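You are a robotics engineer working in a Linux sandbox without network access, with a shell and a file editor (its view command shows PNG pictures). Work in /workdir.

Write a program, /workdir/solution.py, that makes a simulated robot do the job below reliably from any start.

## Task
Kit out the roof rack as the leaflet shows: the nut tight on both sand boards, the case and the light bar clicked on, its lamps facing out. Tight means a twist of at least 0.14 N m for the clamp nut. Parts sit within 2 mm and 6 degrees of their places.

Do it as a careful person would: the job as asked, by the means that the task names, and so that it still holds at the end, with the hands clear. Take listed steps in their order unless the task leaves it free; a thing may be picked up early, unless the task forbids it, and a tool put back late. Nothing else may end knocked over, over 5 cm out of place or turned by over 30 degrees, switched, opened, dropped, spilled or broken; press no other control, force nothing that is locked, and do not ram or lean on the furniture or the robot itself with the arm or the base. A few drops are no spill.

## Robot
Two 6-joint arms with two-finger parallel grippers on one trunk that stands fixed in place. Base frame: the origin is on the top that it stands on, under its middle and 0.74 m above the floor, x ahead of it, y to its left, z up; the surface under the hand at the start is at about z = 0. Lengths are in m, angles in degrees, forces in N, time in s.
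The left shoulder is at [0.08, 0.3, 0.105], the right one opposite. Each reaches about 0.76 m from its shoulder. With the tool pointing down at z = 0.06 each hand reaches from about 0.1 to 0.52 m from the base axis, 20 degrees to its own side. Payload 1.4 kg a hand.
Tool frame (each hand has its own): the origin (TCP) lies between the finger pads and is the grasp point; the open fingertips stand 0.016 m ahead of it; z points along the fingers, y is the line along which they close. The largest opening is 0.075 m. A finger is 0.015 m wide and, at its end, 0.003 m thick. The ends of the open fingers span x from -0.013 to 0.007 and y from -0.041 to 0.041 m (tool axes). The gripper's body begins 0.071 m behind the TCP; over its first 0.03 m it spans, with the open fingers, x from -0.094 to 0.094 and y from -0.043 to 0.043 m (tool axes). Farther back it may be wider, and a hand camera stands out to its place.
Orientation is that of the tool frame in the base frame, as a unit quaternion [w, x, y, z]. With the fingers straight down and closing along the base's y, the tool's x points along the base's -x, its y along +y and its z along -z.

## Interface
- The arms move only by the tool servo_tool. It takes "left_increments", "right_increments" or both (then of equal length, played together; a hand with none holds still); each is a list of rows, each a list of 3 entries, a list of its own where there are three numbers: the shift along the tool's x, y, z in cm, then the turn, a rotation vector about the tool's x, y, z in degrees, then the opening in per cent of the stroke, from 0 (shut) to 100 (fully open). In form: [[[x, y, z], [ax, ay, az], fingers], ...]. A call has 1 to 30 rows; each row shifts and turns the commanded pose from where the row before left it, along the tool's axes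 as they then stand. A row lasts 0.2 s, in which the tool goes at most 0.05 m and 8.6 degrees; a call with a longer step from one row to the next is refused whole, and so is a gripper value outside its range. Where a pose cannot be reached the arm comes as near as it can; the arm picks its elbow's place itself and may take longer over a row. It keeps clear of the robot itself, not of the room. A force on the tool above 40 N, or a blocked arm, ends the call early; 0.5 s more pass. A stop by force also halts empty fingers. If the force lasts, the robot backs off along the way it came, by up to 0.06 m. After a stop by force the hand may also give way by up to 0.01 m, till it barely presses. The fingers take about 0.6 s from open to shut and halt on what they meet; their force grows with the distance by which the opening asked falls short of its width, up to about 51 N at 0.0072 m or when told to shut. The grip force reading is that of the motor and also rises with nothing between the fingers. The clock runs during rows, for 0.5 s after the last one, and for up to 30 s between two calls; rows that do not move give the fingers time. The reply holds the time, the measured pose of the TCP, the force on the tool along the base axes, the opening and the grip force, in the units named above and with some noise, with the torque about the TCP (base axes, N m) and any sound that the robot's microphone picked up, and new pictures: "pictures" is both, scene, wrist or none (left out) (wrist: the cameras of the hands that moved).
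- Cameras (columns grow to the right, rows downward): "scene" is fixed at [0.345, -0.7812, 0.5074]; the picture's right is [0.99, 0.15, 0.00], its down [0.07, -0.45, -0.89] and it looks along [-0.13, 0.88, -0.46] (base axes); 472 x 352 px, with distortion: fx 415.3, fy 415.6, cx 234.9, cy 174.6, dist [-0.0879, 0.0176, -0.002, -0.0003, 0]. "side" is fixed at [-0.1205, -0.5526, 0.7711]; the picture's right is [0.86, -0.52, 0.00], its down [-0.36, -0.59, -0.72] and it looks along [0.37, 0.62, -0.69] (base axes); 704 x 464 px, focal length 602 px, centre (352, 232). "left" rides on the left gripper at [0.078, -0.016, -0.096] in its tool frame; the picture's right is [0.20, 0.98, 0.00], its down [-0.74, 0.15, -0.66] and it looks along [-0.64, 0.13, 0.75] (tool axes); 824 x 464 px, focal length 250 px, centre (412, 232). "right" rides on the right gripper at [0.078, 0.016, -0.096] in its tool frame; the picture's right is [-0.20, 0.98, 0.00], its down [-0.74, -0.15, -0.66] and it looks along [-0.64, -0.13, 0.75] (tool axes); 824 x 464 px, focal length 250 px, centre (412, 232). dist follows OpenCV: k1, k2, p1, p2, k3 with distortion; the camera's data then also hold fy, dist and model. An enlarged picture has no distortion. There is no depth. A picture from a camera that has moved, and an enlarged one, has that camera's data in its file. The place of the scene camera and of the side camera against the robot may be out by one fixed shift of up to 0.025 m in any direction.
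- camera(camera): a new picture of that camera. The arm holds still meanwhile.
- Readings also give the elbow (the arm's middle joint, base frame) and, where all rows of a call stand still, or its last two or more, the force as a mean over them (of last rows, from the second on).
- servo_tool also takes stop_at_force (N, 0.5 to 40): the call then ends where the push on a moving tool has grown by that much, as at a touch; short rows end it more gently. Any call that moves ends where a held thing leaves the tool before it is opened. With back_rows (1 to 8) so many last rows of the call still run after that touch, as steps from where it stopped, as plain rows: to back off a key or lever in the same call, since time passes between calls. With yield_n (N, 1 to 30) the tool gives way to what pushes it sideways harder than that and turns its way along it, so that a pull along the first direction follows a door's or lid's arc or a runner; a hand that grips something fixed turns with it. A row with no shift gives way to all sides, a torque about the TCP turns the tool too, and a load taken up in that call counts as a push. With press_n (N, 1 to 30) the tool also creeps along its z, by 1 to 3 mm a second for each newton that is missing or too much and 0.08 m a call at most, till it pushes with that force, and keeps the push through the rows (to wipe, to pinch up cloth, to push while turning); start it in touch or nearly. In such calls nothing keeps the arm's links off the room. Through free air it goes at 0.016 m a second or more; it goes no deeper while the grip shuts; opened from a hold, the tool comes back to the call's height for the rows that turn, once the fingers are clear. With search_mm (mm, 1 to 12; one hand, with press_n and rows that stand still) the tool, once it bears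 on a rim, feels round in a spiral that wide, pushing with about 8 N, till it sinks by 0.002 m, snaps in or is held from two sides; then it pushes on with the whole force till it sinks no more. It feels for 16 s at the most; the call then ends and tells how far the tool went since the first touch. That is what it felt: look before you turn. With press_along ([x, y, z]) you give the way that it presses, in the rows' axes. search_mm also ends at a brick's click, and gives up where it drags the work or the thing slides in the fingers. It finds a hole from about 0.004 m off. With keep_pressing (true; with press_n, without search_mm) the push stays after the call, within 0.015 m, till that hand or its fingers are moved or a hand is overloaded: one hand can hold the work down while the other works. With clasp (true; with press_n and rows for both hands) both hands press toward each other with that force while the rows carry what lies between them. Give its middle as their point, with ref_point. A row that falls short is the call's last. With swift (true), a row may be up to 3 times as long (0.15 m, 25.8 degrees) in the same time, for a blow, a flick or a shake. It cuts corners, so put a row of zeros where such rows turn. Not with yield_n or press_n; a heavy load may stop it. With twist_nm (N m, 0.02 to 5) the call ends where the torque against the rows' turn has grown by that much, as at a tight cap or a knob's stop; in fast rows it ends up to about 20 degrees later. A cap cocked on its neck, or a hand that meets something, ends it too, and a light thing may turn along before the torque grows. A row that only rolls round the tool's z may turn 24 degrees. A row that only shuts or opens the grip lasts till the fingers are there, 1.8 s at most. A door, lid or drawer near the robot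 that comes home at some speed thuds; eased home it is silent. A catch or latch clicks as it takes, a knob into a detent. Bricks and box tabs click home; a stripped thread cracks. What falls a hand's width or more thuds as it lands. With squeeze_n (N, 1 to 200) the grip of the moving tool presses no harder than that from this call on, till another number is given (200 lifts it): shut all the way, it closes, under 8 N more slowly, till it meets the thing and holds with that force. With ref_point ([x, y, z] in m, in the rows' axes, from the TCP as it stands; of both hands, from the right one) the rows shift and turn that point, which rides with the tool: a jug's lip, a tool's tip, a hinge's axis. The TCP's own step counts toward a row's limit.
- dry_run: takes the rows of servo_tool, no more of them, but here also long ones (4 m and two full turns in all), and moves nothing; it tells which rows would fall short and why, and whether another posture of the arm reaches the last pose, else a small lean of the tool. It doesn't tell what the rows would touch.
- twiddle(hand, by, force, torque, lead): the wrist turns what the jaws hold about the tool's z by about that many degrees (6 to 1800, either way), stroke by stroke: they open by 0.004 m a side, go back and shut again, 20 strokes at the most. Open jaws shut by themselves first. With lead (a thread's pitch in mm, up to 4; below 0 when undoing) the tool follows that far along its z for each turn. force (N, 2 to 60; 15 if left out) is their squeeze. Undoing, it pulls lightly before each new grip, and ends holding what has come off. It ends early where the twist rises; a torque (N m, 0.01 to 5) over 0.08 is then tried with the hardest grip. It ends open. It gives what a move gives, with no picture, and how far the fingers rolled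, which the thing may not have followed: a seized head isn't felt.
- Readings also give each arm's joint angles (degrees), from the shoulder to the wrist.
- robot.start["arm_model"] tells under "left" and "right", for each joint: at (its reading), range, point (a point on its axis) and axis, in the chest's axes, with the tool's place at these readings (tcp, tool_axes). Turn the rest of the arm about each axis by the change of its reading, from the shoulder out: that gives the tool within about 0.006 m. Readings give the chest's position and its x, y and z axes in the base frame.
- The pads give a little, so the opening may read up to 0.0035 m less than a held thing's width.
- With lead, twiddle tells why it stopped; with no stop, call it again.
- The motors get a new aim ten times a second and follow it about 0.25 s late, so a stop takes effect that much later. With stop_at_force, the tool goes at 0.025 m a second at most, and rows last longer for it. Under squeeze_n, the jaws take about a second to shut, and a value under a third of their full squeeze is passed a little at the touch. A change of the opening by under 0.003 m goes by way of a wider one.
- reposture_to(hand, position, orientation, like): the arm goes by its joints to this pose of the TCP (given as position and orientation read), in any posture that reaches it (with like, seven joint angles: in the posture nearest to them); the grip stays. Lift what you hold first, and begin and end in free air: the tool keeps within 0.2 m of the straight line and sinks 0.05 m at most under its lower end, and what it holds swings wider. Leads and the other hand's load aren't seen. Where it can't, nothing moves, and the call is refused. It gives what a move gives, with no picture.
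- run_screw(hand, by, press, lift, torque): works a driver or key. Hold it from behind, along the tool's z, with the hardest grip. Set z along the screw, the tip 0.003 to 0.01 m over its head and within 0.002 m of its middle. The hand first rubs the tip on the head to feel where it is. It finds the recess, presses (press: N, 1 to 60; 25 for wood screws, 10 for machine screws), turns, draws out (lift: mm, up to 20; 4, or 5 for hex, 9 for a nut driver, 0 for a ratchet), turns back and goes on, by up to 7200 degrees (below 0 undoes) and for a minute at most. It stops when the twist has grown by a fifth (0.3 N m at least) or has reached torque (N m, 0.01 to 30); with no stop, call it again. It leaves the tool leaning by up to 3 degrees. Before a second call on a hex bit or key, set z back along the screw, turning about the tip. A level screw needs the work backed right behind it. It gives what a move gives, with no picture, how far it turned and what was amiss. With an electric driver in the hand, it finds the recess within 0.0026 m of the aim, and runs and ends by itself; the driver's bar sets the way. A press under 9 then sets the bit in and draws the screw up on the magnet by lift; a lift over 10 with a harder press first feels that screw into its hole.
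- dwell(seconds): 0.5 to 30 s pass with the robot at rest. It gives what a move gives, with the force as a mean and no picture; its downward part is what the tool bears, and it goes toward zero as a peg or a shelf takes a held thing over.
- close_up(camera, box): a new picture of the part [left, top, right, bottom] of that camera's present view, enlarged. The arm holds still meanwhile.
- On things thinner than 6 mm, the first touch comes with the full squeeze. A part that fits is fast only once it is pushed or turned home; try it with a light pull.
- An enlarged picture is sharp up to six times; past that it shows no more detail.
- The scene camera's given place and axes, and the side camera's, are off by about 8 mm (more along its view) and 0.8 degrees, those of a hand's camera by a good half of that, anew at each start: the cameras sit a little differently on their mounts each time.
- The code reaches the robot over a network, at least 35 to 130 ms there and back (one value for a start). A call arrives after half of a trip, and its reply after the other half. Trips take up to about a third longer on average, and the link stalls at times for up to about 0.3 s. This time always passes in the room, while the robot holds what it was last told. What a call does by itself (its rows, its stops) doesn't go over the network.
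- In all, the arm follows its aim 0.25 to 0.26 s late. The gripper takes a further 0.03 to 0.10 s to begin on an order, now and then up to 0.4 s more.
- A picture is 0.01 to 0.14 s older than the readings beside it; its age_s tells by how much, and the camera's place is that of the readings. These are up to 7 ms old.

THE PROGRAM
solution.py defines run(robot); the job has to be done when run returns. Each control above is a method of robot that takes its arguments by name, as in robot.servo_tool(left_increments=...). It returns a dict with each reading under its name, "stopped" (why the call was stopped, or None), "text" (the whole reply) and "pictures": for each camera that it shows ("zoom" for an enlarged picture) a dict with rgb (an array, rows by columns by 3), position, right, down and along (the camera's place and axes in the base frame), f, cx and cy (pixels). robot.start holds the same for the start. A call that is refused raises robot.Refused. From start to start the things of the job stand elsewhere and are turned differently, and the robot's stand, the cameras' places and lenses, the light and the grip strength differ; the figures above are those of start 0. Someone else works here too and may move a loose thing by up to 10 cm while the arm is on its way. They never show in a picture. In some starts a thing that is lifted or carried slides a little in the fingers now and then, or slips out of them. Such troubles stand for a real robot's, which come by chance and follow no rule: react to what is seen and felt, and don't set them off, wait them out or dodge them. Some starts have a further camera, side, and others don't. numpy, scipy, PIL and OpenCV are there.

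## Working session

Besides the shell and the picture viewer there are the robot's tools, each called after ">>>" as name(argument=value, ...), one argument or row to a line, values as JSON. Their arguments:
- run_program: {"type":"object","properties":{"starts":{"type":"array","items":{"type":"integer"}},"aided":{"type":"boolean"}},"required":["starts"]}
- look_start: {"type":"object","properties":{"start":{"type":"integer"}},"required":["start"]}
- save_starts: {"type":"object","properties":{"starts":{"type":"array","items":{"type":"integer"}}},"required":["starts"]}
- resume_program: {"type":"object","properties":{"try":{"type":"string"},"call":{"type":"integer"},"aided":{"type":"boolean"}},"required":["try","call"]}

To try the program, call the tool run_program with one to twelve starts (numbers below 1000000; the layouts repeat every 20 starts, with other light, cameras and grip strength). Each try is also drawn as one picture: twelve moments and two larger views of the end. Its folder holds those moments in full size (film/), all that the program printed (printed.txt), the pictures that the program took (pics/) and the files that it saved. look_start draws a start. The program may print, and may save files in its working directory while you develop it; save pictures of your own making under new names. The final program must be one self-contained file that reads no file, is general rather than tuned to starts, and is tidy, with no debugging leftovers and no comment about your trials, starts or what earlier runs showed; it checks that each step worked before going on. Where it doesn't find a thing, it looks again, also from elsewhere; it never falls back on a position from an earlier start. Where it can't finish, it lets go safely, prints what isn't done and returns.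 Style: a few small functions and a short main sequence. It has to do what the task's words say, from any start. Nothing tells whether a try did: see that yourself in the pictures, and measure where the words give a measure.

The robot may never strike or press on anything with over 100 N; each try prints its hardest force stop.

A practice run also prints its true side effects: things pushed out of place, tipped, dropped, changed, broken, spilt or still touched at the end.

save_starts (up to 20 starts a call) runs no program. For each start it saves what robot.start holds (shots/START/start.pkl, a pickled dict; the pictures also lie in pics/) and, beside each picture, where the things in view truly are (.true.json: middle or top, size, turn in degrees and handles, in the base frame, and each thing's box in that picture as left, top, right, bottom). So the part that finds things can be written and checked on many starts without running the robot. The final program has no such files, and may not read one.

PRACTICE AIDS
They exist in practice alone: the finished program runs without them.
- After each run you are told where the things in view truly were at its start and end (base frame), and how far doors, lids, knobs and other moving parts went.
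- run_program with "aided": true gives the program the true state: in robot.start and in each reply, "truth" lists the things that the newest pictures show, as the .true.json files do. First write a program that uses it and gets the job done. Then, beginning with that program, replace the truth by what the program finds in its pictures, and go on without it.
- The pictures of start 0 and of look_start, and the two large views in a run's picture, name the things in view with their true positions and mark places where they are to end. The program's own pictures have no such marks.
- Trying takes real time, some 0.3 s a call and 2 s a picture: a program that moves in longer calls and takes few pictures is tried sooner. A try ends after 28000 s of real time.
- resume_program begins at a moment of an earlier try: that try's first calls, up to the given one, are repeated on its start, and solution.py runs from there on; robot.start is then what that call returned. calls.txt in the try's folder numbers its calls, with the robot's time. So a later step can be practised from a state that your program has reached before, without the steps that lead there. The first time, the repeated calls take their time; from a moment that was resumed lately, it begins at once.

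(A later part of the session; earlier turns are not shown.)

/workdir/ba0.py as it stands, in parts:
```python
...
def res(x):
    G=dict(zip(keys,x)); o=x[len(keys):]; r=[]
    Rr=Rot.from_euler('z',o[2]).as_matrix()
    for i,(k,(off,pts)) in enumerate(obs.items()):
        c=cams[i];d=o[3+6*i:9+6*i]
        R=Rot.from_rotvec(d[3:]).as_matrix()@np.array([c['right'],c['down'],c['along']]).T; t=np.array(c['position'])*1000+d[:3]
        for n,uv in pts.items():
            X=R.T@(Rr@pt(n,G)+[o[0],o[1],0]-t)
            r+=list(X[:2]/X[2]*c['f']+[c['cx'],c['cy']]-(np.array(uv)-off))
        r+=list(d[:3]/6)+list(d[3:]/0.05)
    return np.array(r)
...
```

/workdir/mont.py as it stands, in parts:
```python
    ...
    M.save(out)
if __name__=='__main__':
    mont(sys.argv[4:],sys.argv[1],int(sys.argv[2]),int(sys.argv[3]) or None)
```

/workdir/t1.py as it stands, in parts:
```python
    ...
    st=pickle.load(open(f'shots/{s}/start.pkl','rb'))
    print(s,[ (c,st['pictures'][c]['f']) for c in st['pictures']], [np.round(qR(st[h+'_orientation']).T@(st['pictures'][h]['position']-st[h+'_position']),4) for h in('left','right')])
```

View /workdir/pics/a.png

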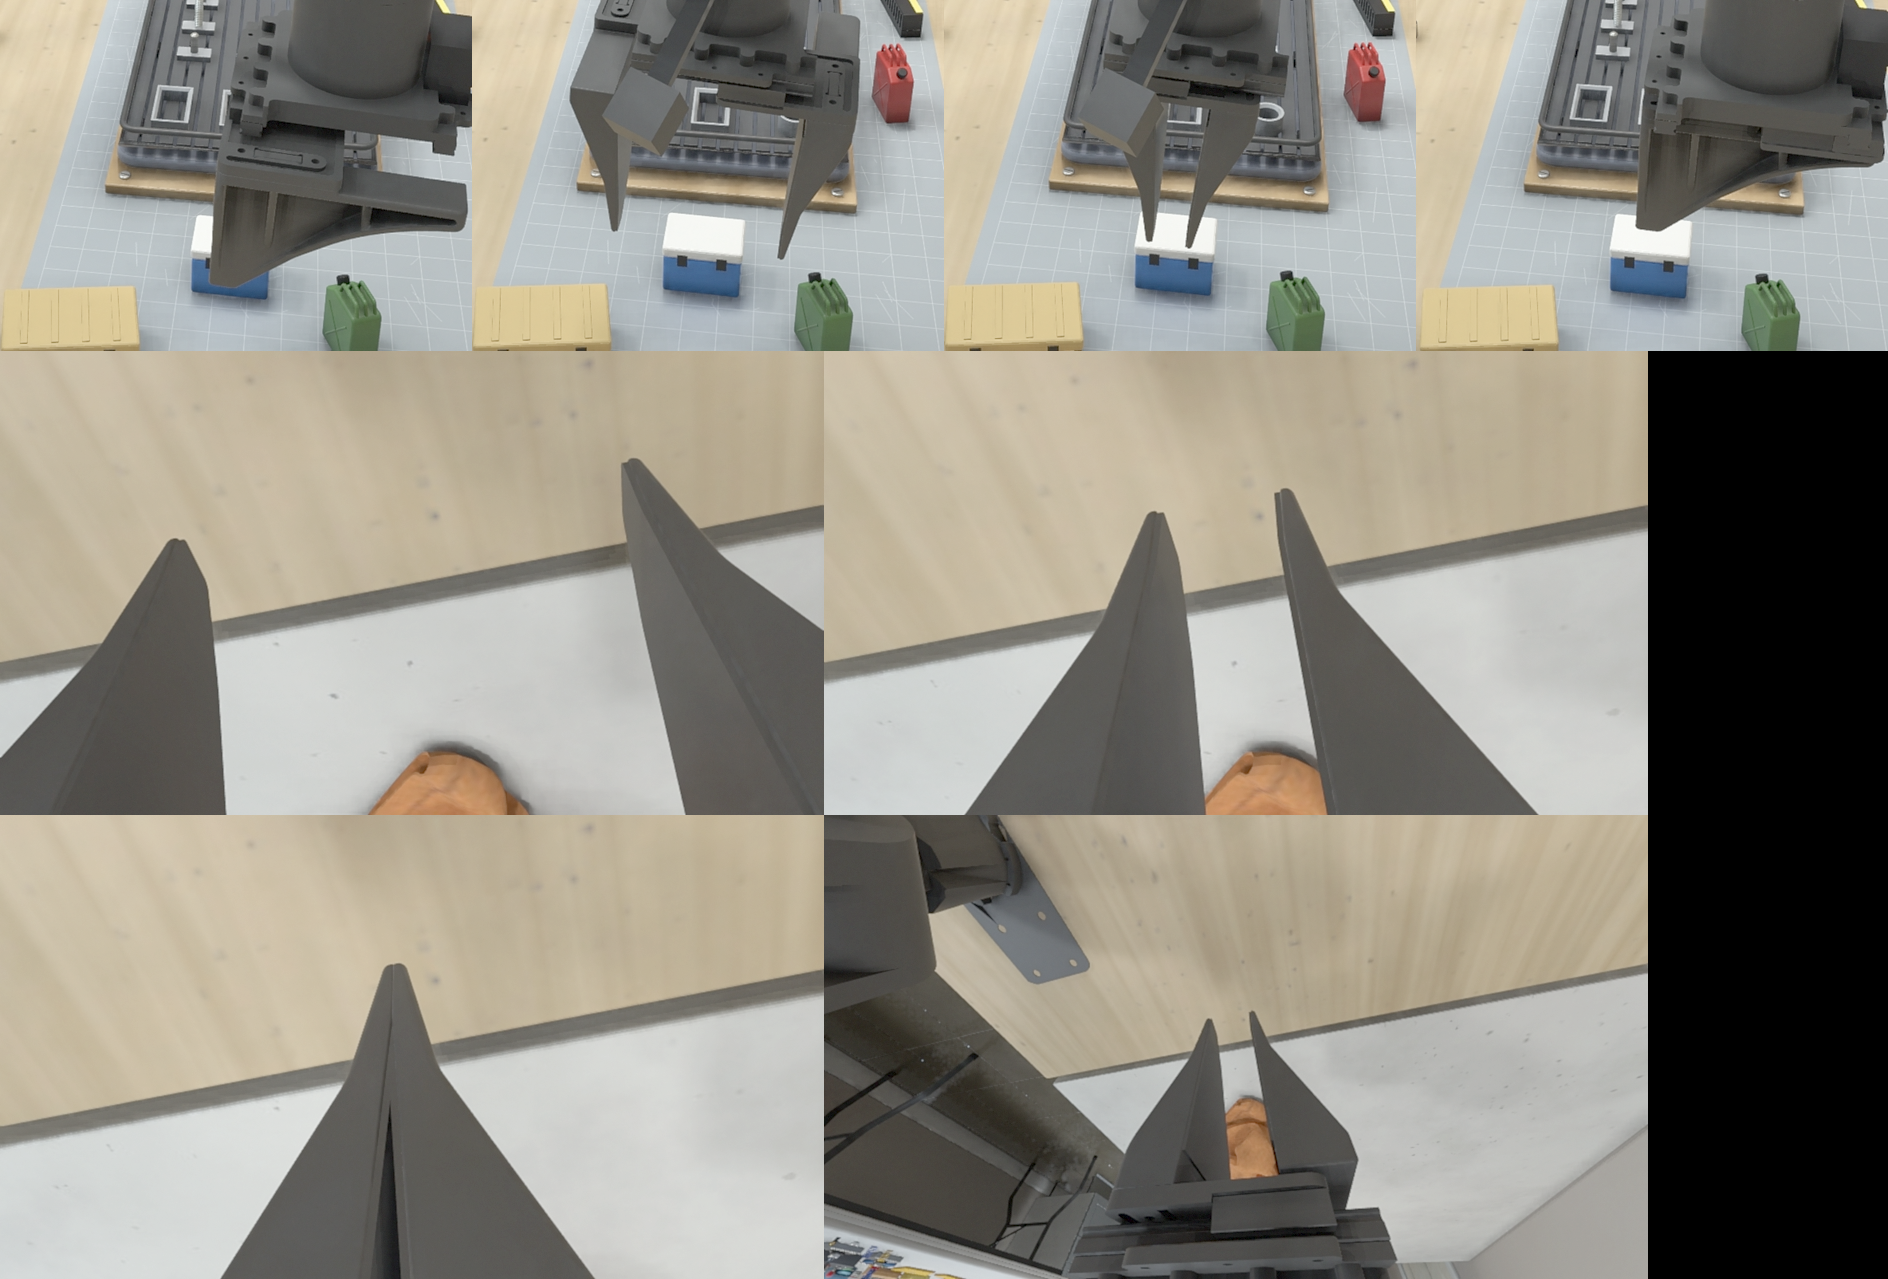

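```bash
cd /workdir; mkdir -p src; cat > src/a_geom.py <<'E'
import cv2
import numpy as np
from scipy.spatial.transform import Rotation

# Lengths are in mm and angles in degrees. A pose is a 4 x 4 matrix.

# ---------------------------------------------------------------- geometry


def pose(shift=(0, 0, 0), turn=(0, 0, 0)):
    T = np.eye(4)
    T[:3, :3] = Rotation.from_rotvec(np.radians(turn)).as_matrix()
    T[:3, 3] = shift
    return T


def upright(x, y, z=0, yaw=0):
    return pose((x, y, z), (0, 0, yaw))


def twist(T):
    """The shift and the turn of a pose, as six numbers."""
    return np.r_[T[:3, 3], np.degrees(Rotation.from_matrix(T[:3, :3]).as_rotvec())]


def inv(T):
    return np.linalg.inv(T)


def apply(T, points):
    return np.asarray(points, float) @ T[:3, :3].T + T[:3, 3]


def unit(v):
    return v / (np.linalg.norm(v, axis=-1, keepdims=True) + 1e-12)


def dot(a, b):
    return (a * b).sum(-1)


def yaw_of(T):
    return np.degrees(np.arctan2(T[1, 0], T[0, 0]))


def tilt_of(T):
    return np.degrees(np.arccos(np.clip(T[2, 2], -1, 1)))


def wrap(angle, period=360):
    return (angle + period / 2) % period - period / 2


def rect(w, l, z, x=0, y=0):
    return np.array([(x + i * w / 2, y + j * l / 2, z) for i, j in ((-1, -1), (1, -1), (1, 1), (-1, 1))])


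def circle(d, z, x=0, y=0, n=24):
    a = np.arange(n) * 2 * np.pi / n
    r = d / (1 + np.cos(np.pi / n))
    return np.c_[x + r * np.cos(a), y + r * np.sin(a), np.full(n, z)]


# ------------------------------------------------------------ shape models

# A tone tells how the logarithm of red, green and blue rises into a surface.
LIGHT, DARK = (.4, .4, .4), (-.4, -.4, -.4)
RED, GREEN, BLUE, YELLOW = (1, -.5, -.5), (-1, 2, -1), (-1, 0, 1), (1, 1, -2)
ANY = (0, 0, 0)


class Shape:
    """Convex solids, which hide things, and points along the edges that a camera can find."""

    def __init__(self, spacing=2.0):
        self.spacing = spacing
        self.solids, self.corners, self.rows = [], np.zeros((0, 3)), np.zeros((0, 17))

    def edge(self, a, b, face, other, tone, radius=0, owner=-1):
        n = max(1, int(np.linalg.norm(b - a) / self.spacing))
        points = a + np.outer((np.arange(n) + .5) / n, b - a)
        rest = np.r_[unit(b - a), face, other, tone, radius, owner]
        self.rows = np.vstack([self.rows, np.c_[points, np.tile(rest, (n, 1))]])

    def solid(self, rings, tone=None, radius=0):
        """A solid through a stack of rings, grown by a radius; with a tone, its outline is sought."""
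        rings = np.array(rings, float)
        middle, after = rings.mean((0, 1)), np.roll(rings, -1, 1)
        sides = unit(np.cross(after[1:] - rings[:-1], rings[1:] - after[:-1]))
        sides *= np.sign(dot(sides, rings[1:] - middle))[..., None]
        caps = [unit(np.cross(r, np.roll(r, -1, 0)).sum(0)) for r in (rings[0], rings[-1])]
        caps = [c * np.sign(c @ (r[0] - middle)) for c, r in zip(caps, (rings[0], rings[-1]))]
        bands = [np.broadcast_to(caps[0], sides[0].shape), *sides, np.broadcast_to(caps[1], sides[0].shape)]
        for i, j in np.ndindex(rings.shape[:2]) if tone else ():
            style = tone, radius, len(self.solids)
            self.edge(rings[i, j], after[i, j], bands[i][j], bands[i + 1][j], *style)
            if i:
                self.edge(rings[i - 1, j], rings[i, j], bands[i][j - 1], bands[i][j], *style)
        normals, corners = np.vstack([*sides, caps]), rings.reshape(-1, 3)
        self.solids.append((normals, (normals @ corners.T).max(1) + radius, tone))
        self.corners = np.vstack([self.corners, corners + radius * np.sign(corners - middle)])
        return self

    def box(self, w, l, low, high, tone=None, radius=0, x=0, y=0):
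        w, l = w - 2 * radius, l - 2 * radius
        return self.solid([rect(w, l, low + radius, x, y), rect(w, l, high - radius, x, y)], tone, radius)

    def post(self, d, low, high, tone=None, x=0, y=0, n=24):
        return self.solid([circle(d, low, x, y, n), circle(d, high, x, y, n)], tone)

    def patch(self, ring, tone, face=(0, 0, 1)):
        """The border of a flat patch on a face."""
        for a, b in zip(ring, np.roll(ring, -1, 0)):
            out = unit(np.cross(b - a, face))
            self.edge(a, b, face, out * np.sign(out @ (a - ring.mean(0))), tone)
        return self


def entry(solid, eye, points, margin=0):
    """Where the rays from the eye enter a solid, as a share of the way to the points."""
    normals, offsets, _ = solid
    rate = (points - eye) @ normals.T
    share = (offsets + margin - normals @ eye) / np.where(rate == 0, 1e-9, rate)
    enter, leave = np.where(rate < 0, share, 0).max(1), np.where(rate < 0, np.inf, share).min(1)
    return np.where(enter < leave, enter, np.inf)
E
cat > src/b_vision.py <<'E'


# ------------------------------------------------------------------ vision


class View:
    """A picture, the pose of its camera, and the shapes (with poses) that may hide things in it."""

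    def __init__(self, picture, camera, screens=()):
        self.rgb = cv2.GaussianBlur(picture["rgb"].astype(np.float32), (0, 0), .6)
        self.log = np.log(self.rgb + 10)
        self.f, self.centre = picture["f"], np.array([picture["cx"], picture["cy"]]) - .5
        self.size = np.array(self.rgb.shape[1::-1])
        self.camera, self.screens, self.slopes = camera, list(screens), {}

    def pixels(self, points):
        c = apply(inv(self.camera), points)
        return c[..., :2] / np.maximum(c[..., 2:], 1) * self.f + self.centre

    def shows(self, pixels, border=3):
        return ((pixels > border) & (pixels < self.size - 1 - border)).all(-1)

    def on_level(self, pixels, z):
        """The points at height z that these pixels show."""
        flat = (np.asarray(pixels, float) - self.centre) / self.f
        ray = np.concatenate([flat, np.ones_like(flat[..., :1])], -1) @ self.camera[:3, :3].T
        return self.camera[:3, 3] + ray * (z - self.camera[2, 3]) / np.minimum(ray[..., 2:], -1e-3)

    def hidden(self, points, margin=1.5):
        hidden = np.zeros(len(points), bool)
        for shape, T in self.screens:
            eye, local = apply(inv(T), self.camera[:3, 3]), apply(inv(T), points)
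            for solid in shape.solids:
                hidden |= entry(solid, eye, local, margin) < 1
        return hidden

    def slope(self, tone, blur):
        """How a tone changes across the blurred picture."""
        if (tone, blur) not in self.slopes:
            level = cv2.GaussianBlur(self.log @ np.float32(tone if any(tone) else LIGHT), (0, 0), blur)
            self.slopes[tone, blur] = np.dstack(np.gradient(level)[::-1]) * 2.5 * blur
        return self.slopes[tone, blur]


class Outline:
    """The points of a shape's edges that a view shows with the shape at pose T."""

    def __init__(self, view, shape, T):
        eye, rows = apply(inv(T), view.camera[:3, 3]), shape.rows
        front, other = (dot(rows[:, :3] - eye, rows[:, k:k + 3]) < 0 for k in (6, 9))
        index = np.flatnonzero(np.where(rows[:, 16] < 0, front, front != other))
        point, along, face, other, tone, radius, owner = np.split(rows[index], [3, 6, 9, 12, 15, 16], 1)
        across = np.cross(along, unit(point - eye))
        out = unit(across) * np.sign(dot(across, other + face * (owner >= 0)))[:, None]
        point = point + radius * out
        probe = point + .5 * np.where(owner < 0, face, out)
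        keep = view.shows(view.pixels(apply(T, point))) & ~view.hidden(apply(T, probe))
        for i, solid in enumerate(shape.solids):
            share = entry(solid, eye, probe)
            alike = (owner[:, 0] >= 0) & (solid[2] is None or (tone == solid[2]).all(1))
            keep &= (owner[:, 0] == i) | (share > 1) & ~(alike & np.isfinite(share))
        self.index, self.point, self.tone, out = index[keep], point[keep], tone[keep], out[keep]
        to_camera = inv(view.camera) @ T
        flat = (out @ to_camera[:3, :3].T)[:, :2]
        self.pixel, self.normal = view.pixels(apply(T, self.point)), unit(flat)
        self.gain = view.f / apply(to_camera, self.point)[:, 2] / np.linalg.norm(flat, axis=1)
        self.jacobian = self.gain[:, None] * np.c_[out, np.radians(np.cross(self.point, out))]
        self.weight = np.linalg.norm(across[keep], axis=1) ** 2

    def crossings(self, view, reach):
        """Along each point's normal: the offsets of the picture's edges, and how well each suits."""
        steps, side = np.arange(-reach - 2, reach + 3), self.normal[:, ::-1] * (1, -1)
        grid = self.pixel[:, None] + steps[:, None] * self.normal[:, None]
        rgb = np.mean([cv2.remap(view.rgb, np.float32(grid + k * side[:, None]), None, cv2.INTER_LINEAR,
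                                 borderMode=cv2.BORDER_REPLICATE) for k in (-1.5, 0, 1.5)], 0)
        sharp = np.linalg.norm(rgb[:, 2:] - rgb[:, :-2], axis=2)
        before, here, after = sharp[:, :-2], sharp[:, 1:-1], sharp[:, 2:]
        rise = np.log(rgb[:, :-4] + 10) - np.log(rgb[:, 4:] + 10)
        step = np.where(self.tone.any(1)[:, None], dot(rise, self.tone[:, None]), np.abs(rise).mean(2) * 2)
        suit = np.maximum(step - .04, 0) / (np.abs(step) + .2) * ((here >= before) & (here > after))
        return steps[2:-2] + np.clip((after - before) / (4 * here - 2 * before - 2 * after + 1e-6), -.5, .5), suit


def search(view, shape, T, spread, blur, tries=500):
    """Of many poses round T, the one whose outline best follows the blurred picture, with its score."""
    line = Outline(view, shape, T)
    if len(line.point) < 8:
        return T, 0
    pick = np.arange(0, len(line.point), 1 + len(line.point) // 160)
    random, best = np.random.default_rng(0), np.zeros((1, 6))
    for shrink in (1, .4, .15):
        moves = np.vstack([best, best[random.integers(len(best), size=tries)]
                           + random.normal(size=(tries, 6)) * spread * shrink])
        turns = Rotation.from_rotvec(np.radians(moves[:, 3:])).as_matrix()
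        pixels = view.pixels(apply(T, line.point[pick] @ turns.transpose(0, 2, 1) + moves[:, None, :3]))
        u, v = np.moveaxis(np.clip(pixels.round(), 0, view.size - 1).astype(int), 2, 0)
        score = 0
        for tone in {tuple(t) for t in line.tone[pick]}:
            own = (line.tone[pick] == tone).all(1)
            slope = view.slope(tone, max(1, round(blur * shrink ** .5)))[v[:, own], u[:, own]]
            step = -dot(slope, line.normal[pick][own])
            step = (step if any(tone) else np.abs(step)) * view.shows(pixels[:, own], 0)
            score = score + step / (np.linalg.norm(slope, axis=2) + .2) @ line.weight[pick][own]
        score = score / line.weight[pick].sum() - .004 * ((moves / (np.add(spread, 1e-9))) ** 2).sum(1)
        best = moves[np.argsort(-score)[:8]]
    return T @ pose(best[0, :3], best[0, 3:]), score.max()


def refine(views, shape, T, prior, spread, reaches=(8, 4, 2)):
    """Fits a pose to the views' edges, held to the prior by its spread.

    Returns the pose and the share of the outline that lies on fitting edges."""
    firmness, share = np.diag(1 / np.square(spread)), 0
    for reach in reaches:
        lines = [(Outline(view, shape, T), view) for view in views]
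        lines = [(line, *line.crossings(view, reach + 1)) for line, view in lines if len(line.point)]
        if sum(len(line.point) for line, _, _ in lines) < 8:
            return T, 0
        J, weight, offsets, suit = (np.concatenate(part) for part in zip(
            *[(line.jacobian, line.weight, offsets, suit) for line, offsets, suit in lines]))
        move, strayed, each = np.zeros(6), twist(inv(prior) @ T), np.arange(len(J))
        for width in reach * np.array([.8, .6, .45, .35, .3]):
            misses = offsets - (J @ move)[:, None]
            best = (suit * np.exp(-.5 * (misses / (width + .5)) ** 2)).argmax(1)
            miss, found = misses[each, best], suit[each, best]
            w = weight * found / (1 + (miss / width) ** 2) ** 2 / (1 + width ** 2)
            move += np.linalg.solve(J.T * w @ J + firmness, J.T @ (w * miss) - firmness @ (strayed + move))
        T = T @ pose(move[:3], move[3:])
        share = weight @ ((np.abs(miss) < 1.2) & (found > .15)) / weight.sum()
    return T, share
E
cat > dev.py <<'E'
import pickle,glob,json,numpy as np,cv2
from PIL import Image
def load(*names):
    g={}
    for n in names: exec(compile(open(f'/workdir/src/{n}.py').read(),n,'exec'),g)
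    return g
def campose(p):
    T=np.eye(4);u,_,v=np.linalg.svd(np.array([p['right'],p['down'],p['along']]).T);T[:3,:3]=u@v;T[:3,3]=np.array(p['position'])*1000;return T
def toolpose(o,h):
    from scipy.spatial.transform import Rotation
    q=o[h+'_orientation'];T=np.eye(4);T[:3,:3]=Rotation.from_quat([*q[1:],q[0]]).as_matrix();T[:3,3]=np.array(o[h+'_position'])*1000;return T
def picfile(f):
    p=json.load(open(f+'.json'));p['rgb']=np.array(Image.open(f+'.png').convert('RGB'));return p
def draw(g,view,items,k=1,gamma=.7,rgb=None):
    im=(255*((view.rgb if rgb is None else rgb)/255.)**gamma).astype(np.uint8)
    if k!=1: im=cv2.resize(im,None,fx=k,fy=k,interpolation=cv2.INTER_CUBIC)
    im=np.ascontiguousarray(im)
    for shape,T in items:
        l=g['Outline'](view,shape,T)
        if not len(l.point): continue
        off,suit=l.crossings(view,2)
        ok=((np.abs(off)<1.2)&(suit>.15)).any(1)
        for p,o in zip(l.pixel,ok): cv2.circle(im,tuple(int(round(c)) for c in ((p+.5)*k-.5)*16),12,(0,255,0) if o else (255,0,255),-1,cv2.LINE_AA,4)
    return im
def sheet(ims,cols,out,W=None):
    if W: ims=[cv2.resize(i,(W,int(i.shape[0]*W/i.shape[1])),interpolation=cv2.INTER_AREA) for i in ims]
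    h=max(i.shape[0] for i in ims);w=max(i.shape[1] for i in ims);rows=(len(ims)+cols-1)//cols
    M=np.zeros((rows*h,cols*w,3),np.uint8)
    for k,i in enumerate(ims): M[k//cols*h:k//cols*h+i.shape[0],k%cols*w:k%cols*w+i.shape[1]]=i
    Image.fromarray(M).save(out)
def calibrate(g,make,par,free,obs,rounds=3,reach=3,prior=None,sig=3.,verbose=True):
    """obs: list of dict(views,T,prior,spread). Joint fit of shape parameters and poses."""
    Outline,pose,twist,inv=g['Outline'],g['pose'],g['twist'],g['inv']
    par=dict(par);p0=dict(par)
    for r in range(rounds):
        sh=make(par);D=[]
        for k in free:
            for e in (1e-4,-1e-4):
                s2=make({**par,k:par[k]+e})
                if s2.rows.shape==sh.rows.shape: break
            D.append((s2.rows-sh.rows)/e)
        D=np.array(D);n=len(free);H=np.eye(n)/sig**2;b=np.array([(p0[k]-par[k]) for k in free])/sig**2;tot=[]
        for k,(v,s) in (prior or {}).items(): i=free.index(k);H[i,i]+=1/s**2;b[i]+=(v-par[k])/s**2
        for o in obs:
            o['T'],o['q']=g['refine'](o['views'],sh,o['T'],o['prior'],o['spread'],(reach,2))
            if o['q']<.3: continue
            Js=[];ms=[];ws=[]
            for v in o['views']:
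                l=Outline(v,sh,o['T'])
                if not len(l.point): continue
                off,suit=l.crossings(v,reach);j=(suit*np.exp(-.5*(off/(reach*.6))**2)).argmax(1);e=np.arange(len(j));m=off[e,j]
                Jp=(D[:,l.index,:3]*l.jacobian[None,:,:3]).sum(2)+D[:,l.index,15]*l.gain
                Js.append(np.c_[Jp.T,l.jacobian]);ms.append(m);ws.append(l.weight*suit[e,j]/(1+(m/(reach*.4))**2)**2)
            J=np.vstack(Js);m=np.concatenate(ms);w=np.concatenate(ws);A=J.T*w@J;c=J.T@(w*m)
            F=np.diag(1/np.square(o['spread']));A[n:,n:]+=F;c[n:]-=F@twist(inv(o['prior'])@o['T'])
            S=A[:n,n:]@np.linalg.inv(A[n:,n:]);H+=A[:n,:n]-S@A[n:,:n];b+=c[:n]-S@c[n:];tot.append(np.sqrt(w@m**2/w.sum()))
        d=np.linalg.solve(H,b)
        for k,x in zip(free,d): par[k]+=x
    if verbose:
        sd=np.sqrt(np.diag(np.linalg.inv(H)))
        print('rms',np.round(np.mean(tot),3),len(tot),'of',len(obs),' '.join(f'{k}={par[k]:.2f}({s:.2f})' for k,s in zip(free,sd)))
    return par
E
cat > cal_finger.py <<'E'
from dev import *
g=load('a_geom','b_vision');globals().update(g)
def nominal(h):
    s=1 if h=='right' else -1
    return campose(dict(right=[-.2*s,.98,0],down=[-.74,-.15*s,-.66],along=[-.64,-.13*s,.75],position=[.078,.016*s,-.096]))
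# mean mount from the readings
for h in('left','right'):
    M=[twist(inv(nominal(h))@inv(toolpose(st,h))@campose(st['pictures'][h])) for st in [pickle.load(open(f'shots/{s}/start.pkl','rb')) for s in range(20)]]
    print(h,np.round(np.mean(M,0),2),np.round(np.std(M,0),2))
L=pickle.load(open('runs/008_start0/log.pkl','rb'))
for t,o in L:
    if t[0]=='own': print(t[1],np.round((inv(toolpose(o,t[1]))@campose(o['pictures'][t[1]]))[:3].T.ravel(),3))
E
python3 cal_finger.py
```

```text
left [ 0.12 -0.15 -0.58  0.03  0.12 -0.15] [0.6  1.28 0.48 0.05 0.06 0.07]
right [ 0.28  0.17  0.13  0.06 -0.09  0.18] [0.81 0.5  0.75 0.09 0.06 0.07]
right [ -0.201   0.98    0.     -0.739  -0.152  -0.656  -0.643  -0.132   0.755
  77.477  16.536 -96.647]
right [ -0.201   0.98    0.     -0.739  -0.151  -0.656  -0.643  -0.132   0.755
  77.477  16.536 -96.647]
right [-2.0100e-01  9.8000e-01  1.0000e-03 -7.3900e-01 -1.5100e-01 -6.5600e-01
 -6.4300e-01 -1.3200e-01  7.5500e-01  7.7477e+01  1.6536e+01 -9.6647e+01]
right [-2.0100e-01  9.8000e-01  1.0000e-03 -7.3900e-01 -1.5100e-01 -6.5600e-01
 -6.4300e-01 -1.3300e-01  7.5500e-01  7.7377e+01  1.6536e+01 -9.6647e+01]
left [ 2.0400e-01  9.7900e-01 -1.0000e-03 -7.3800e-01  1.5300e-01 -6.5700e-01
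 -6.4300e-01  1.3500e-01  7.5400e-01  7.7522e+01 -1.6127e+01 -9.6700e+01]
left [  0.204   0.979  -0.     -0.738   0.154  -0.657  -0.643   0.134   0.754
  77.328 -16.341 -96.442]
left [ 2.0400e-01  9.7900e-01 -2.0000e-03 -7.3900e-01  1.5300e-01 -6.5700e-01
 -6.4200e-01  1.3500e-01  7.5400e-01  7.7295e+01 -1.6531e+01 -9.6436e+01]
left [ 2.0400e-01  9.7900e-01 -2.0000e-03 -7.3900e-01  1.5300e-01 -6.5600e-01
 -6.4200e-01  1.3500e-01  7.5400e-01  7.7201e+01 -1.6497e+01 -9.6537e+01]
```

```bash
cd /workdir; cat >> dev.py <<'E'
def calibrate2(g,make,par,free,obs,reaches=(8,6,4,3,2,2),prior=None,sig=3.):
    """like calibrate, but obs['views'] holds (view, extra) and make(par, extra) builds the shape"""
    Outline,pose,twist,inv=g['Outline'],g['pose'],g['twist'],g['inv']
    par=dict(par);p0=dict(par);n=len(free)
    for reach in reaches:
        cache={}
        def get(x):
            if x not in cache:
                sh=make(par,x);D=[]
                for k in free:
                    for e in (1e-4,-1e-4):
                        s2=make({**par,k:par[k]+e},x)
                        if s2.rows.shape==sh.rows.shape: break
                    D.append((s2.rows-sh.rows)/e)
                cache[x]=sh,np.array(D).reshape(n,*sh.rows.shape)
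            return cache[x]
        H=np.eye(n)/sig**2;b=np.array([(p0[k]-par[k]) for k in free])/sig**2;tot=[];back=[]
        for k,(v,s) in (prior or {}).items(): i=free.index(k);H[i,i]+=1/s**2;b[i]+=(v-par[k])/s**2
        for o in obs:
            Js=[];ms=[];ws=[]
            for v,x in o['views']:
                sh,D=get(x);l=Outline(v,sh,o['T'])
                if not len(l.point): continue
                R=int(reach*max(1,v.f/400));off,suit=l.crossings(v,R);j=(suit*np.exp(-.5*(off/(R*.6))**2)).argmax(1);e=np.arange(len(j));m=off[e,j]
                Jp=(D[:,l.index,:3]*l.jacobian[None,:,:3]).sum(2)+D[:,l.index,15]*l.gain
                Js.append(np.c_[Jp.T,l.jacobian]);ms.append(m);ws.append(l.weight*suit[e,j]/(1+(m/(R*.5))**2)**2)
            J=np.vstack(Js);m=np.concatenate(ms);w=np.concatenate(ws);A=J.T*w@J;c=J.T@(w*m)
            F=np.diag(1/np.square(o['spread']));A[n:,n:]+=F;c[n:]-=F@twist(inv(o['prior'])@o['T'])
            I=np.linalg.inv(A[n:,n:]);S=A[:n,n:]@I;H+=A[:n,:n]-S@A[n:,:n];b+=c[:n]-S@c[n:];tot.append(np.sqrt(w@m**2/w.sum()));back.append((o,I,c[n:],A[n:,:n]))
        d=np.linalg.solve(H,b)
        for k,x in zip(free,d): par[k]+=x
        for o,I,c,B in back: e=I@(c-B@d);o['T']=o['T']@pose(e[:3],e[3:])
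    sd=np.sqrt(np.diag(np.linalg.inv(H)))
    print('rms',np.round(np.mean(tot),3),' '.join(f'{k}={par[k]:.2f}({s:.2f})' for k,s in zip(free,sd)))
    return par
def nominal(h):
    s=1 if h=='right' else -1
    return campose(dict(right=[-.2025*s,.9793,0],down=[-.739,-.1525*s,-.6563],along=[-.6428,-.133*s,.7545],position=[.0774,.0164*s,-.0966]))
E
cat > t4.py <<'E'
from dev import *
L=pickle.load(open('runs/008_start0/log.pkl','rb'))
Z=[o['pictures']['zoom'] for t,o in L if t[0]=='ownzoom'];F=[o['pictures'][t[1]] for t,o in L if t[0]=='own']
C=nominal('right')
def ray(p,uv):
    return C[:3,:3]@np.array([(uv[0]-p['cx'])/p['f'],(uv[1]-p['cy'])/p['f'],1])
def tri(obs):
    A=[];b=[]
    for p,uv,y,sg in obs:
        d=ray(p,uv);d=d/np.linalg.norm(d);o=C[:3,3]-[0,y*sg,0];M=np.eye(3)-np.outer(d,d);A.append(M);b.append(M@o)
    return np.round(np.linalg.lstsq(np.vstack(A),np.concatenate(b),rcond=None)[0],1)
print('tip-',tri([(Z[0],(184,541-352),37.55,-1),(Z[2],(1163-824,514-352),9.4,-1)]),'tip+',tri([(Z[0],(622,463-352),37.55,1),(Z[2],(1275-824,493-352),9.4,1)]))
print('tip all',tri([(Z[0],(184,541-352),37.55,-1),(Z[0],(622,463-352),37.55,1)]))
print('back tip',tri([(Z[0],(207,586-352),37.55,-1),(Z[0],(623,513-352),37.55,1)]))
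print('kink-',tri([(Z[0],(92,657-352),37.55,-1),(Z[2],(1100-824,626-352),9.4,-1),(Z[3],(351,1075-815),0,-1)]),'kink+',tri([(Z[0],(725,558-352),37.55,1),(Z[2],(1338-824,593-352),9.4,1),(Z[3],(440,1070-815),0,1)]))
print('shoulder+',tri([(F[0],(652,336),37.55,1),(F[2],(1351-824,1134-815),9.4,1)]),'shoulder-',tri([(F[0],(232,338),37.55,-1),(F[2],(1137-824,1137-815),9.4,-1)]))
E
python3 t4.py
```

```text
tip- [ 8.1 -1.2  9.8] tip+ [ 8.3 -0.6 10.1]
tip all [ 8.8 -0.8  9. ]
back tip [-1.6 -0.8  9.3]
kink- [ 12.6  -5.8 -21.7] kink+ [ 10.    6.6 -19.5]
shoulder+ [ 12.1  23.1 -65.6] shoulder- [ 13.1 -18.4 -57.6]
```

```bash
cd /workdir; cat > cal_finger.py <<'E'
from dev import *
g=load('a_geom','b_vision');globals().update(g)
def make(p,w):
    s=Shape(2)
    for sg in(1,-1):
        ring=lambda k,z:[(p['f'+k],sg*(w/2+p['i'+k]),z),(p['f'+k],sg*(w/2+p['o'+k]),z),(p['b'+k],sg*(w/2+p['q'+k]),z),(p['b'+k],sg*(w/2+p['i'+k]),z)]
        r=[ring('0',p['z0']),ring('1',p['z1']),ring('2',-52)]
        s.solid(r[:2],DARK).solid(r[1:],DARK)
    s.rows=s.rows[s.rows[:,2]>-50]
    return s
par=dict(z0=16,z1=-14,f0=7,f1=8.5,f2=11,b0=-3.5,b1=-25,b2=-70,i0=0,i1=0.01,i2=1.5,o0=2,o1=6.3,o2=20,q0=2,q1=3,q2=5)
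obs=[];sp=np.array([4,4,4,.5,.5,.5])
sh=make(par,75)
def add(views,h):
    T=np.eye(4)
    T,sc=search(views[0][0],sh,T,sp*[1,1,1,0,0,0],8)
    T,q=refine([views[0][0]],sh,T,np.eye(4),sp)
    obs.append(dict(views=views,T=T,prior=np.eye(4),spread=sp,h=h))
L=pickle.load(open('runs/008_start0/log.pkl','rb'))
for h in('right','left'):
    own=[(o['pictures'][h],o[h+'_width']*1000) for t,o in L if t==('own',h)];zs=[o['pictures']['zoom'] for t,o in L if t==('ownzoom',h)]
    add([(View(p,nominal(h)),round(w,1)) for p,w in own[:3]]+[(View(z,nominal(h)),round(w,1)) for z,(p,w) in zip(zs[:3],own)],h)
for s in range(1,20):
    st=pickle.load(open(f'shots/{s}/start.pkl','rb'))
    for h in('right','left'): add([(View(st['pictures'][h],nominal(h)),75)],h)
free=[k for k in par if k not in('q0','q1','q2')]
par=calibrate2(g,make,par,free,obs,reaches=(6,4,3,2,2,2,2),prior={'z0':(16,.3),'i0':(0,.3)})
M=np.array([twist(o['T']) for o in obs]);print(np.round(M.mean(0),2),np.round(M.std(0),2));print(np.round(M[:6],2))
ims=[draw(g,v,[(make(par,w),obs[0]['T'])]) for v,w in obs[0]['views'][3:6:2]]+[draw(g,o['views'][0][0],[(make(par,75),o['T'])]) for o in obs[2:4]]
sheet(ims,2,'pics/a.png')
E
time python3 cal_finger.py
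```

```text
rms 0.19 z0=15.67(0.27) z1=-10.22(0.33) f0=5.94(0.57) f1=5.78(0.57) f2=5.62(0.58) b0=-6.05(0.59) b1=-28.71(0.59) b2=-66.86(0.71) i0=-0.06(0.05) i1=0.73(0.03) i2=3.54(0.07) o0=2.79(0.07) o1=7.38(0.08) o2=24.94(0.20)
[-0.55  0.37 -1.35  0.02  0.05 -0.02] [4.35 2.43 4.75 0.2  0.18 0.18]
[[ 2.89 -0.82 -6.2   0.17  0.23  0.14]
 [ 1.13  2.91 -1.52 -0.09  0.2   0.43]
 [-8.42  0.29  6.88  0.12  0.2  -0.24]
 [-0.09  2.88 -0.39  0.21  0.22  0.12]
 [-3.46 -2.79  2.72  0.04  0.07 -0.29]
 [-7.32  1.72  5.86 -0.    0.26  0.38]]
real	0m15.680s
user	0m13.117s
sys	0m1.806s
```

View /workdir/pics/a.png

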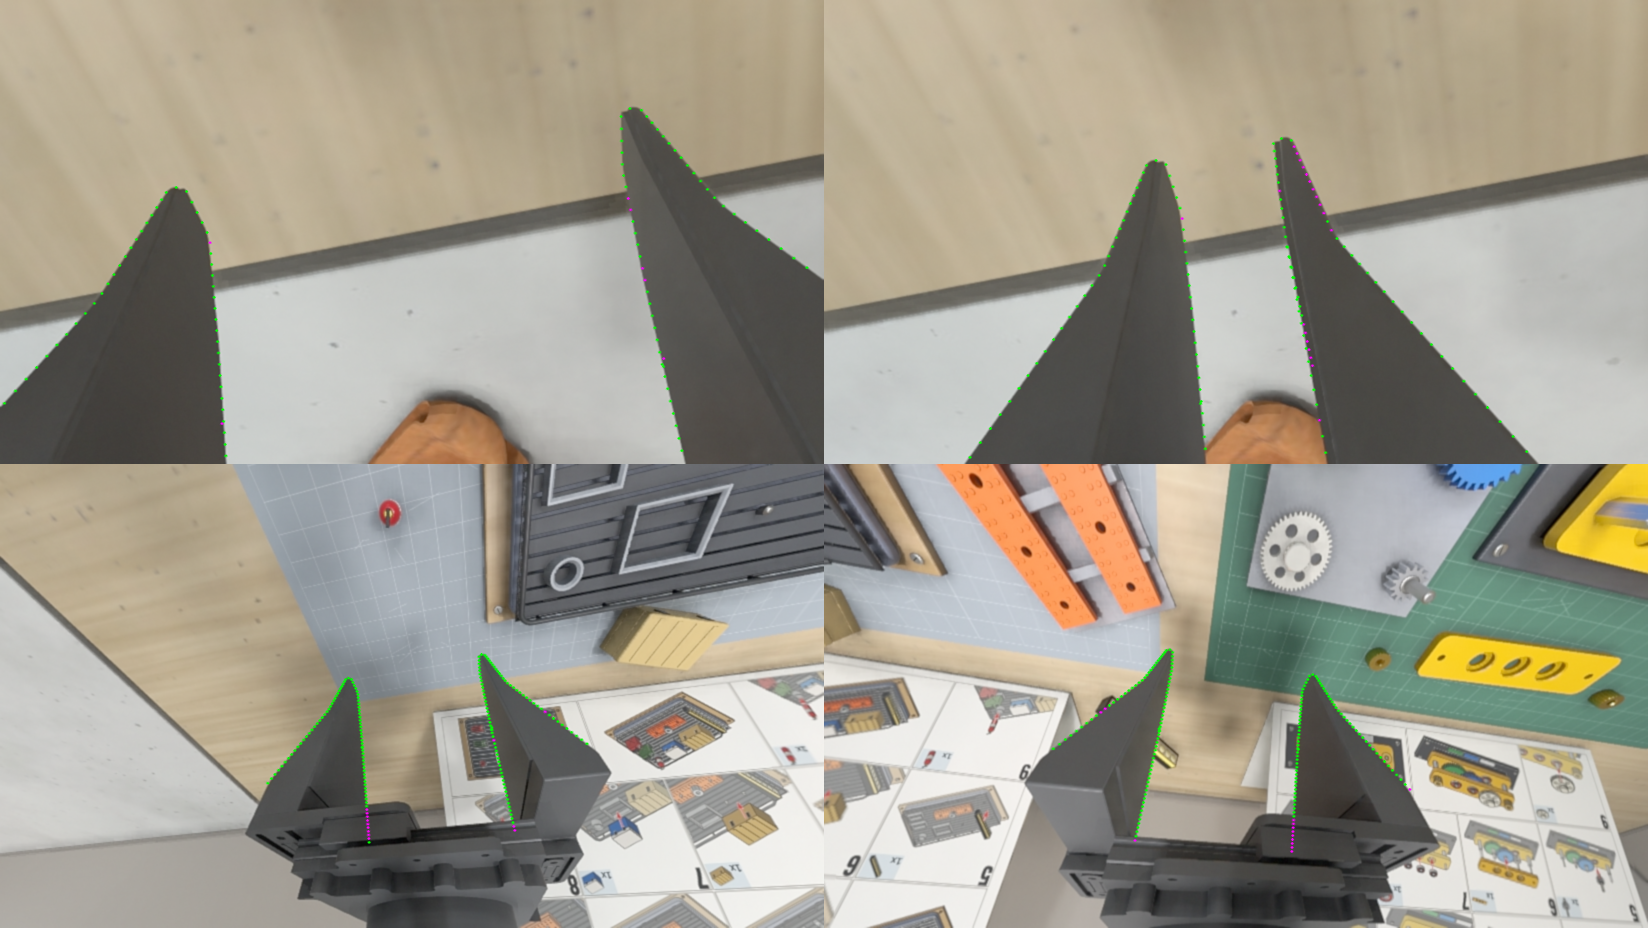

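```bash
cd /workdir; cat > src/c_models.py <<'E'


def fingers(width):
    shape = Shape()
    for side in (1, -1):
        rings = [[(x, side * (width / 2 + y), z) for x, y in ((6, inner), (6, outer), (back, thin), (back, inner))]
                 for z, back, inner, outer, thin in ((15.7, -6, 0, 2.8, 2), (-10.2, -28.7, .75, 7.4, 3),
                                                     (-52, -66.9, 3.55, 24.9, 5))]
        shape.solid(rings[:2], DARK).solid(rings[1:], DARK)
    shape.rows = shape.rows[shape.rows[:, 2] > -40]
    return shape.box(110, 2 * 25 + width, -71, -52, x=-39).box(100, 100, -130, -71, x=-25)
E
cat > cal_rack.py <<'E'
from dev import *
g=load('a_geom','b_vision','c_models');globals().update(g)
def make(p,x=None):
    s=Shape(2)
    for k in 'ABC':
        k2='A' if k=='B' else k;w,l=p[k2+'w'],p[k2+'l'];x,y,z=p[k+'x'],p[k+'y'],p[k2+'z']
        s.patch(rect(w,l,z,x,y),LIGHT).patch(rect(w-2*p[k2+'t'],l-2*p[k2+'t'],z,x,y),DARK)
    s.patch(circle(p['ringd'],p['ringz'],p['ringx'],p['ringy']),LIGHT).patch(circle(p['ringi'],p['ringz'],p['ringx'],p['ringy']),DARK)
    for y in(-38,0,38):
        s.patch(rect(p['padw'],p['padl'],p['padz'],0,y),LIGHT).post(7,p['padz'],56 if y==0 else 48,y=y,n=8)
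    return s
k=38/38.7
par=dict(Ax=-8.2*k,Ay=-116.6*k,Aw=23.2,Al=42,At=2,Az=38.8,Bx=36.5*k,By=-116.6*k,Cx=79*k,Cy=-57.7*k,Cw=38.8,Cl=51.3,Ct=2,Cz=39.3,padw=24,padl=12,padz=34,ringx=92.5*k,ringy=-121.6*k,ringz=39.5,ringd=20,ringi=15.5)
def mount(st,h):
    v=View(st['pictures'][h],nominal(h));sp=np.array([5,4,5,.4,.4,.4]);sh=fingers(st[h+'_width']*1000)
    T,_=search(v,sh,np.eye(4),sp*[1,1,1,0,0,0],8);T,q=refine([v],sh,T,np.eye(4),sp)
    return inv(T)@nominal(h)
if __name__=='__main__':
    L=pickle.load(open('runs/006_start13/log.pkl','rb'));X=mount(L[0][1],'right');print(np.round(twist(X@inv(nominal('right'))),2))
    T0=upright(292,-67.5,0,.8);sh=make(par);obs=[];sp=np.array([6,6,5,1.5,1.5,2])
    for i,(t,o) in enumerate(L):
        if t=='pose':
            W=toolpose(o,'right');sc=[(fingers(75),W)]
            vs=[View(o['pictures']['right'],W@X,sc),View(L[i+1][1]['pictures']['zoom'],W@X,sc)]
        elif t=='sidezoom': vs=[View(o['pictures']['zoom'],campose(o['pictures']['zoom']))];W=None
        else: continue
        s2=sp*(2 if W is None else 1)*([1,1,1,.2,.2,1] if W is None else 1)
        T,s=search(vs[0],sh,T0,s2*[1,1,.5,.3,.3,.7],4,tries=3000);T,q=refine(vs[:1],sh,T,T0,s2);T,q=refine(vs,sh,T,T0,s2,(4,3,2))
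        print(t,round(s,2),round(q,2),np.round(twist(inv(T0)@T),1))
        if q>.3: obs.append(dict(views=[(v,0) for v in vs],T=T,prior=T0,spread=s2,W=W,o=o))
    par=calibrate2(g,make,par,[k for k in par if k!='padz'],obs)
    pickle.dump((par,[dict(T=o['T'],W=o['W'],o=o['o'],cams=[v.camera for v,_ in o['views']],pics=[dict(rgb=v.rgb,f=v.f,cx=v.centre[0]+.5,cy=v.centre[1]+.5) for v,_ in o['views']]) for o in obs],X),open('rackcal.pkl','wb'))
    print([round(refine([v for v,_ in o['views']],make(par),o['T'],T0,o['spread'],(2,))[1],2) for o in obs])
E
time python3 cal_rack.py
```

```text
[ 1.4   7.15  3.28  0.04 -0.18 -0.04]
sidezoom 0.7 0.7 [-16.7   7.4  12.6   0.3  -0.   -0.6]
sidezoom 0.79 1.0 [-14.1   4.4   6.9  -0.4   0.2  -1.1]
sidezoom 0.8 0.97 [-14.1   4.6   7.2  -0.3   0.1  -1.1]
pose 0.65 0.76 [-6.2 -0.1 -1.1 -0.6 -0.6  1.3]
pose 0.62 0.82 [-3.5  2.2  0.3 -0.3 -0.2  1.6]
pose 0.69 0.8 [-2.6  0.5 -0.5 -0.3 -0.5  1.5]
pose 0.69 0.8 [-2.5  1.7  1.1 -0.1 -0.4  1.9]
pose 0.73 0.78 [-0.3  4.7  2.1  1.  -1.   2. ]
pose 0.76 0.91 [-0.4  5.   2.9  0.5 -0.9  1.9]
pose 0.79 0.85 [ 0.6  4.9  2.8  0.3 -0.9  1.8]
pose 0.72 0.69 [ 0.1  3.   0.9  0.1 -1.6  1.4]
pose 0.76 0.93 [ 0.1  7.5  3.1  0.2 -0.9  1.8]
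pose 0.75 0.73 [-0.8  6.1  2.2 -0.4 -0.7  1.2]
pose 0.71 0.69 [-4.9 -0.6 -1.1 -0.6 -0.4  1.4]
pose 0.74 0.62 [-7.5 -0.6 -0.4 -0.5 -0.1  1.2]
pose 0.73 0.63 [-8.   1.2 -1.9 -0.5 -0.2  1.7]
pose 0.63 0.74 [-6.7  2.4 -0.9 -0.4 -0.5  2. ]
pose 0.6 0.78 [-6.7  2.7 -0.8 -0.3 -0.2  1.8]
pose 0.58 0.8 [-4.3  3.2  0.5 -0.2 -0.3  1.7]Traceback (most recent call last):
  File "/workdir/cal_rack.py", line 31, in <module>
    par=calibrate2(g,make,par,[k for k in par if k!='padz'],obs)
  File "/workdir/dev.py", line 84, in calibrate2
    sh,D=get(x);l=Outline(v,sh,o['T'])
         ~~~^^^
  File "/workdir/dev.py", line 76, in get
    D.append((s2.rows-sh.rows)/e)
              ~~~~~~~^~~~~~~~
ValueError: operands could not be broadcast together with shapes (560,17) (564,17) 

real	0m13.512s
user	0m11.719s
sys	0m1.577s
```

```bash
cd /workdir; sed -i 's|n = max(1, int(np.linalg.norm(b - a) / self.spacing))|n = max(1, int(np.linalg.norm(b - a) / self.spacing + .37))|' src/a_geom.py; python3 cal_rack.py | tail -2; cat > t5.py <<'E'
from cal_rack import *
par,obs,X=pickle.load(open('rackcal.pkl','rb'))
def ortho(o,z,k=4,which=0,lim=(-60,140,-170,140)):
    xs=np.arange(lim[0],lim[1],1/k);ys=np.arange(lim[2],lim[3],1/k)
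    P=np.stack(np.broadcast_arrays(xs[::-1,None],ys[None,::-1],z),-1)
    v=View(o['pics'][which],o['cams'][which]);uv=v.pixels(apply(o['T'],P.reshape(-1,3))).reshape(len(xs),len(ys),2)
    im=cv2.remap(v.rgb,np.float32(uv),None,cv2.INTER_LINEAR);im=(255*(im/255)**.6).astype(np.uint8)
    for x in range(lim[0],lim[1],20):
        r=int((lim[1]-x)*k)-1;cv2.line(im,(0,r),(12,r),(255,255,0));cv2.putText(im,str(x),(14,r),0,.4,(255,255,0))
    for y in range(lim[2]+10,lim[3],20):
        c=int((lim[3]-y)*k)-1;cv2.line(im,(c,0),(c,12),(255,255,0));cv2.putText(im,str(y),(c,24),0,.4,(255,255,0))
    return im
if __name__=='__main__':
    sheet([ortho(obs[3],30,which=0),draw(g,View(obs[13]['pics'][1],obs[13]['cams'][1]),[(make(par),obs[13]['T'])],k=1.5)],1,'pics/a.png')
E
python3 t5.py
```

```text
rms 0.559 Ax=-8.03(0.06) Ay=-114.14(0.09) Aw=24.23(0.04) Al=42.24(0.07) At=3.13(0.02) Az=38.70(0.12) Bx=35.98(0.07) By=-114.16(0.09) Cx=78.05(0.09) Cy=-56.09(0.05) Cw=39.34(0.06) Cl=51.25(0.06) Ct=3.05(0.02) Cz=38.44(0.13) padw=24.01(0.04) padl=11.87(0.02) ringx=90.15(0.16) ringy=-118.17(0.12) ringz=40.40(0.23) ringd=21.50(0.09) ringi=14.72(0.12)
[np.float64(0.61), np.float64(0.76), np.float64(0.88), np.float64(0.94), np.float64(0.92), np.float64(0.87), np.float64(0.76), np.float64(0.77), np.float64(0.86), np.float64(0.9), np.float64(0.91), np.float64(0.96), np.float64(0.88), np.float64(0.88), np.float64(0.79), np.float64(0.85), np.float64(0.91), np.float64(0.85), np.float64(0.84)]
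```

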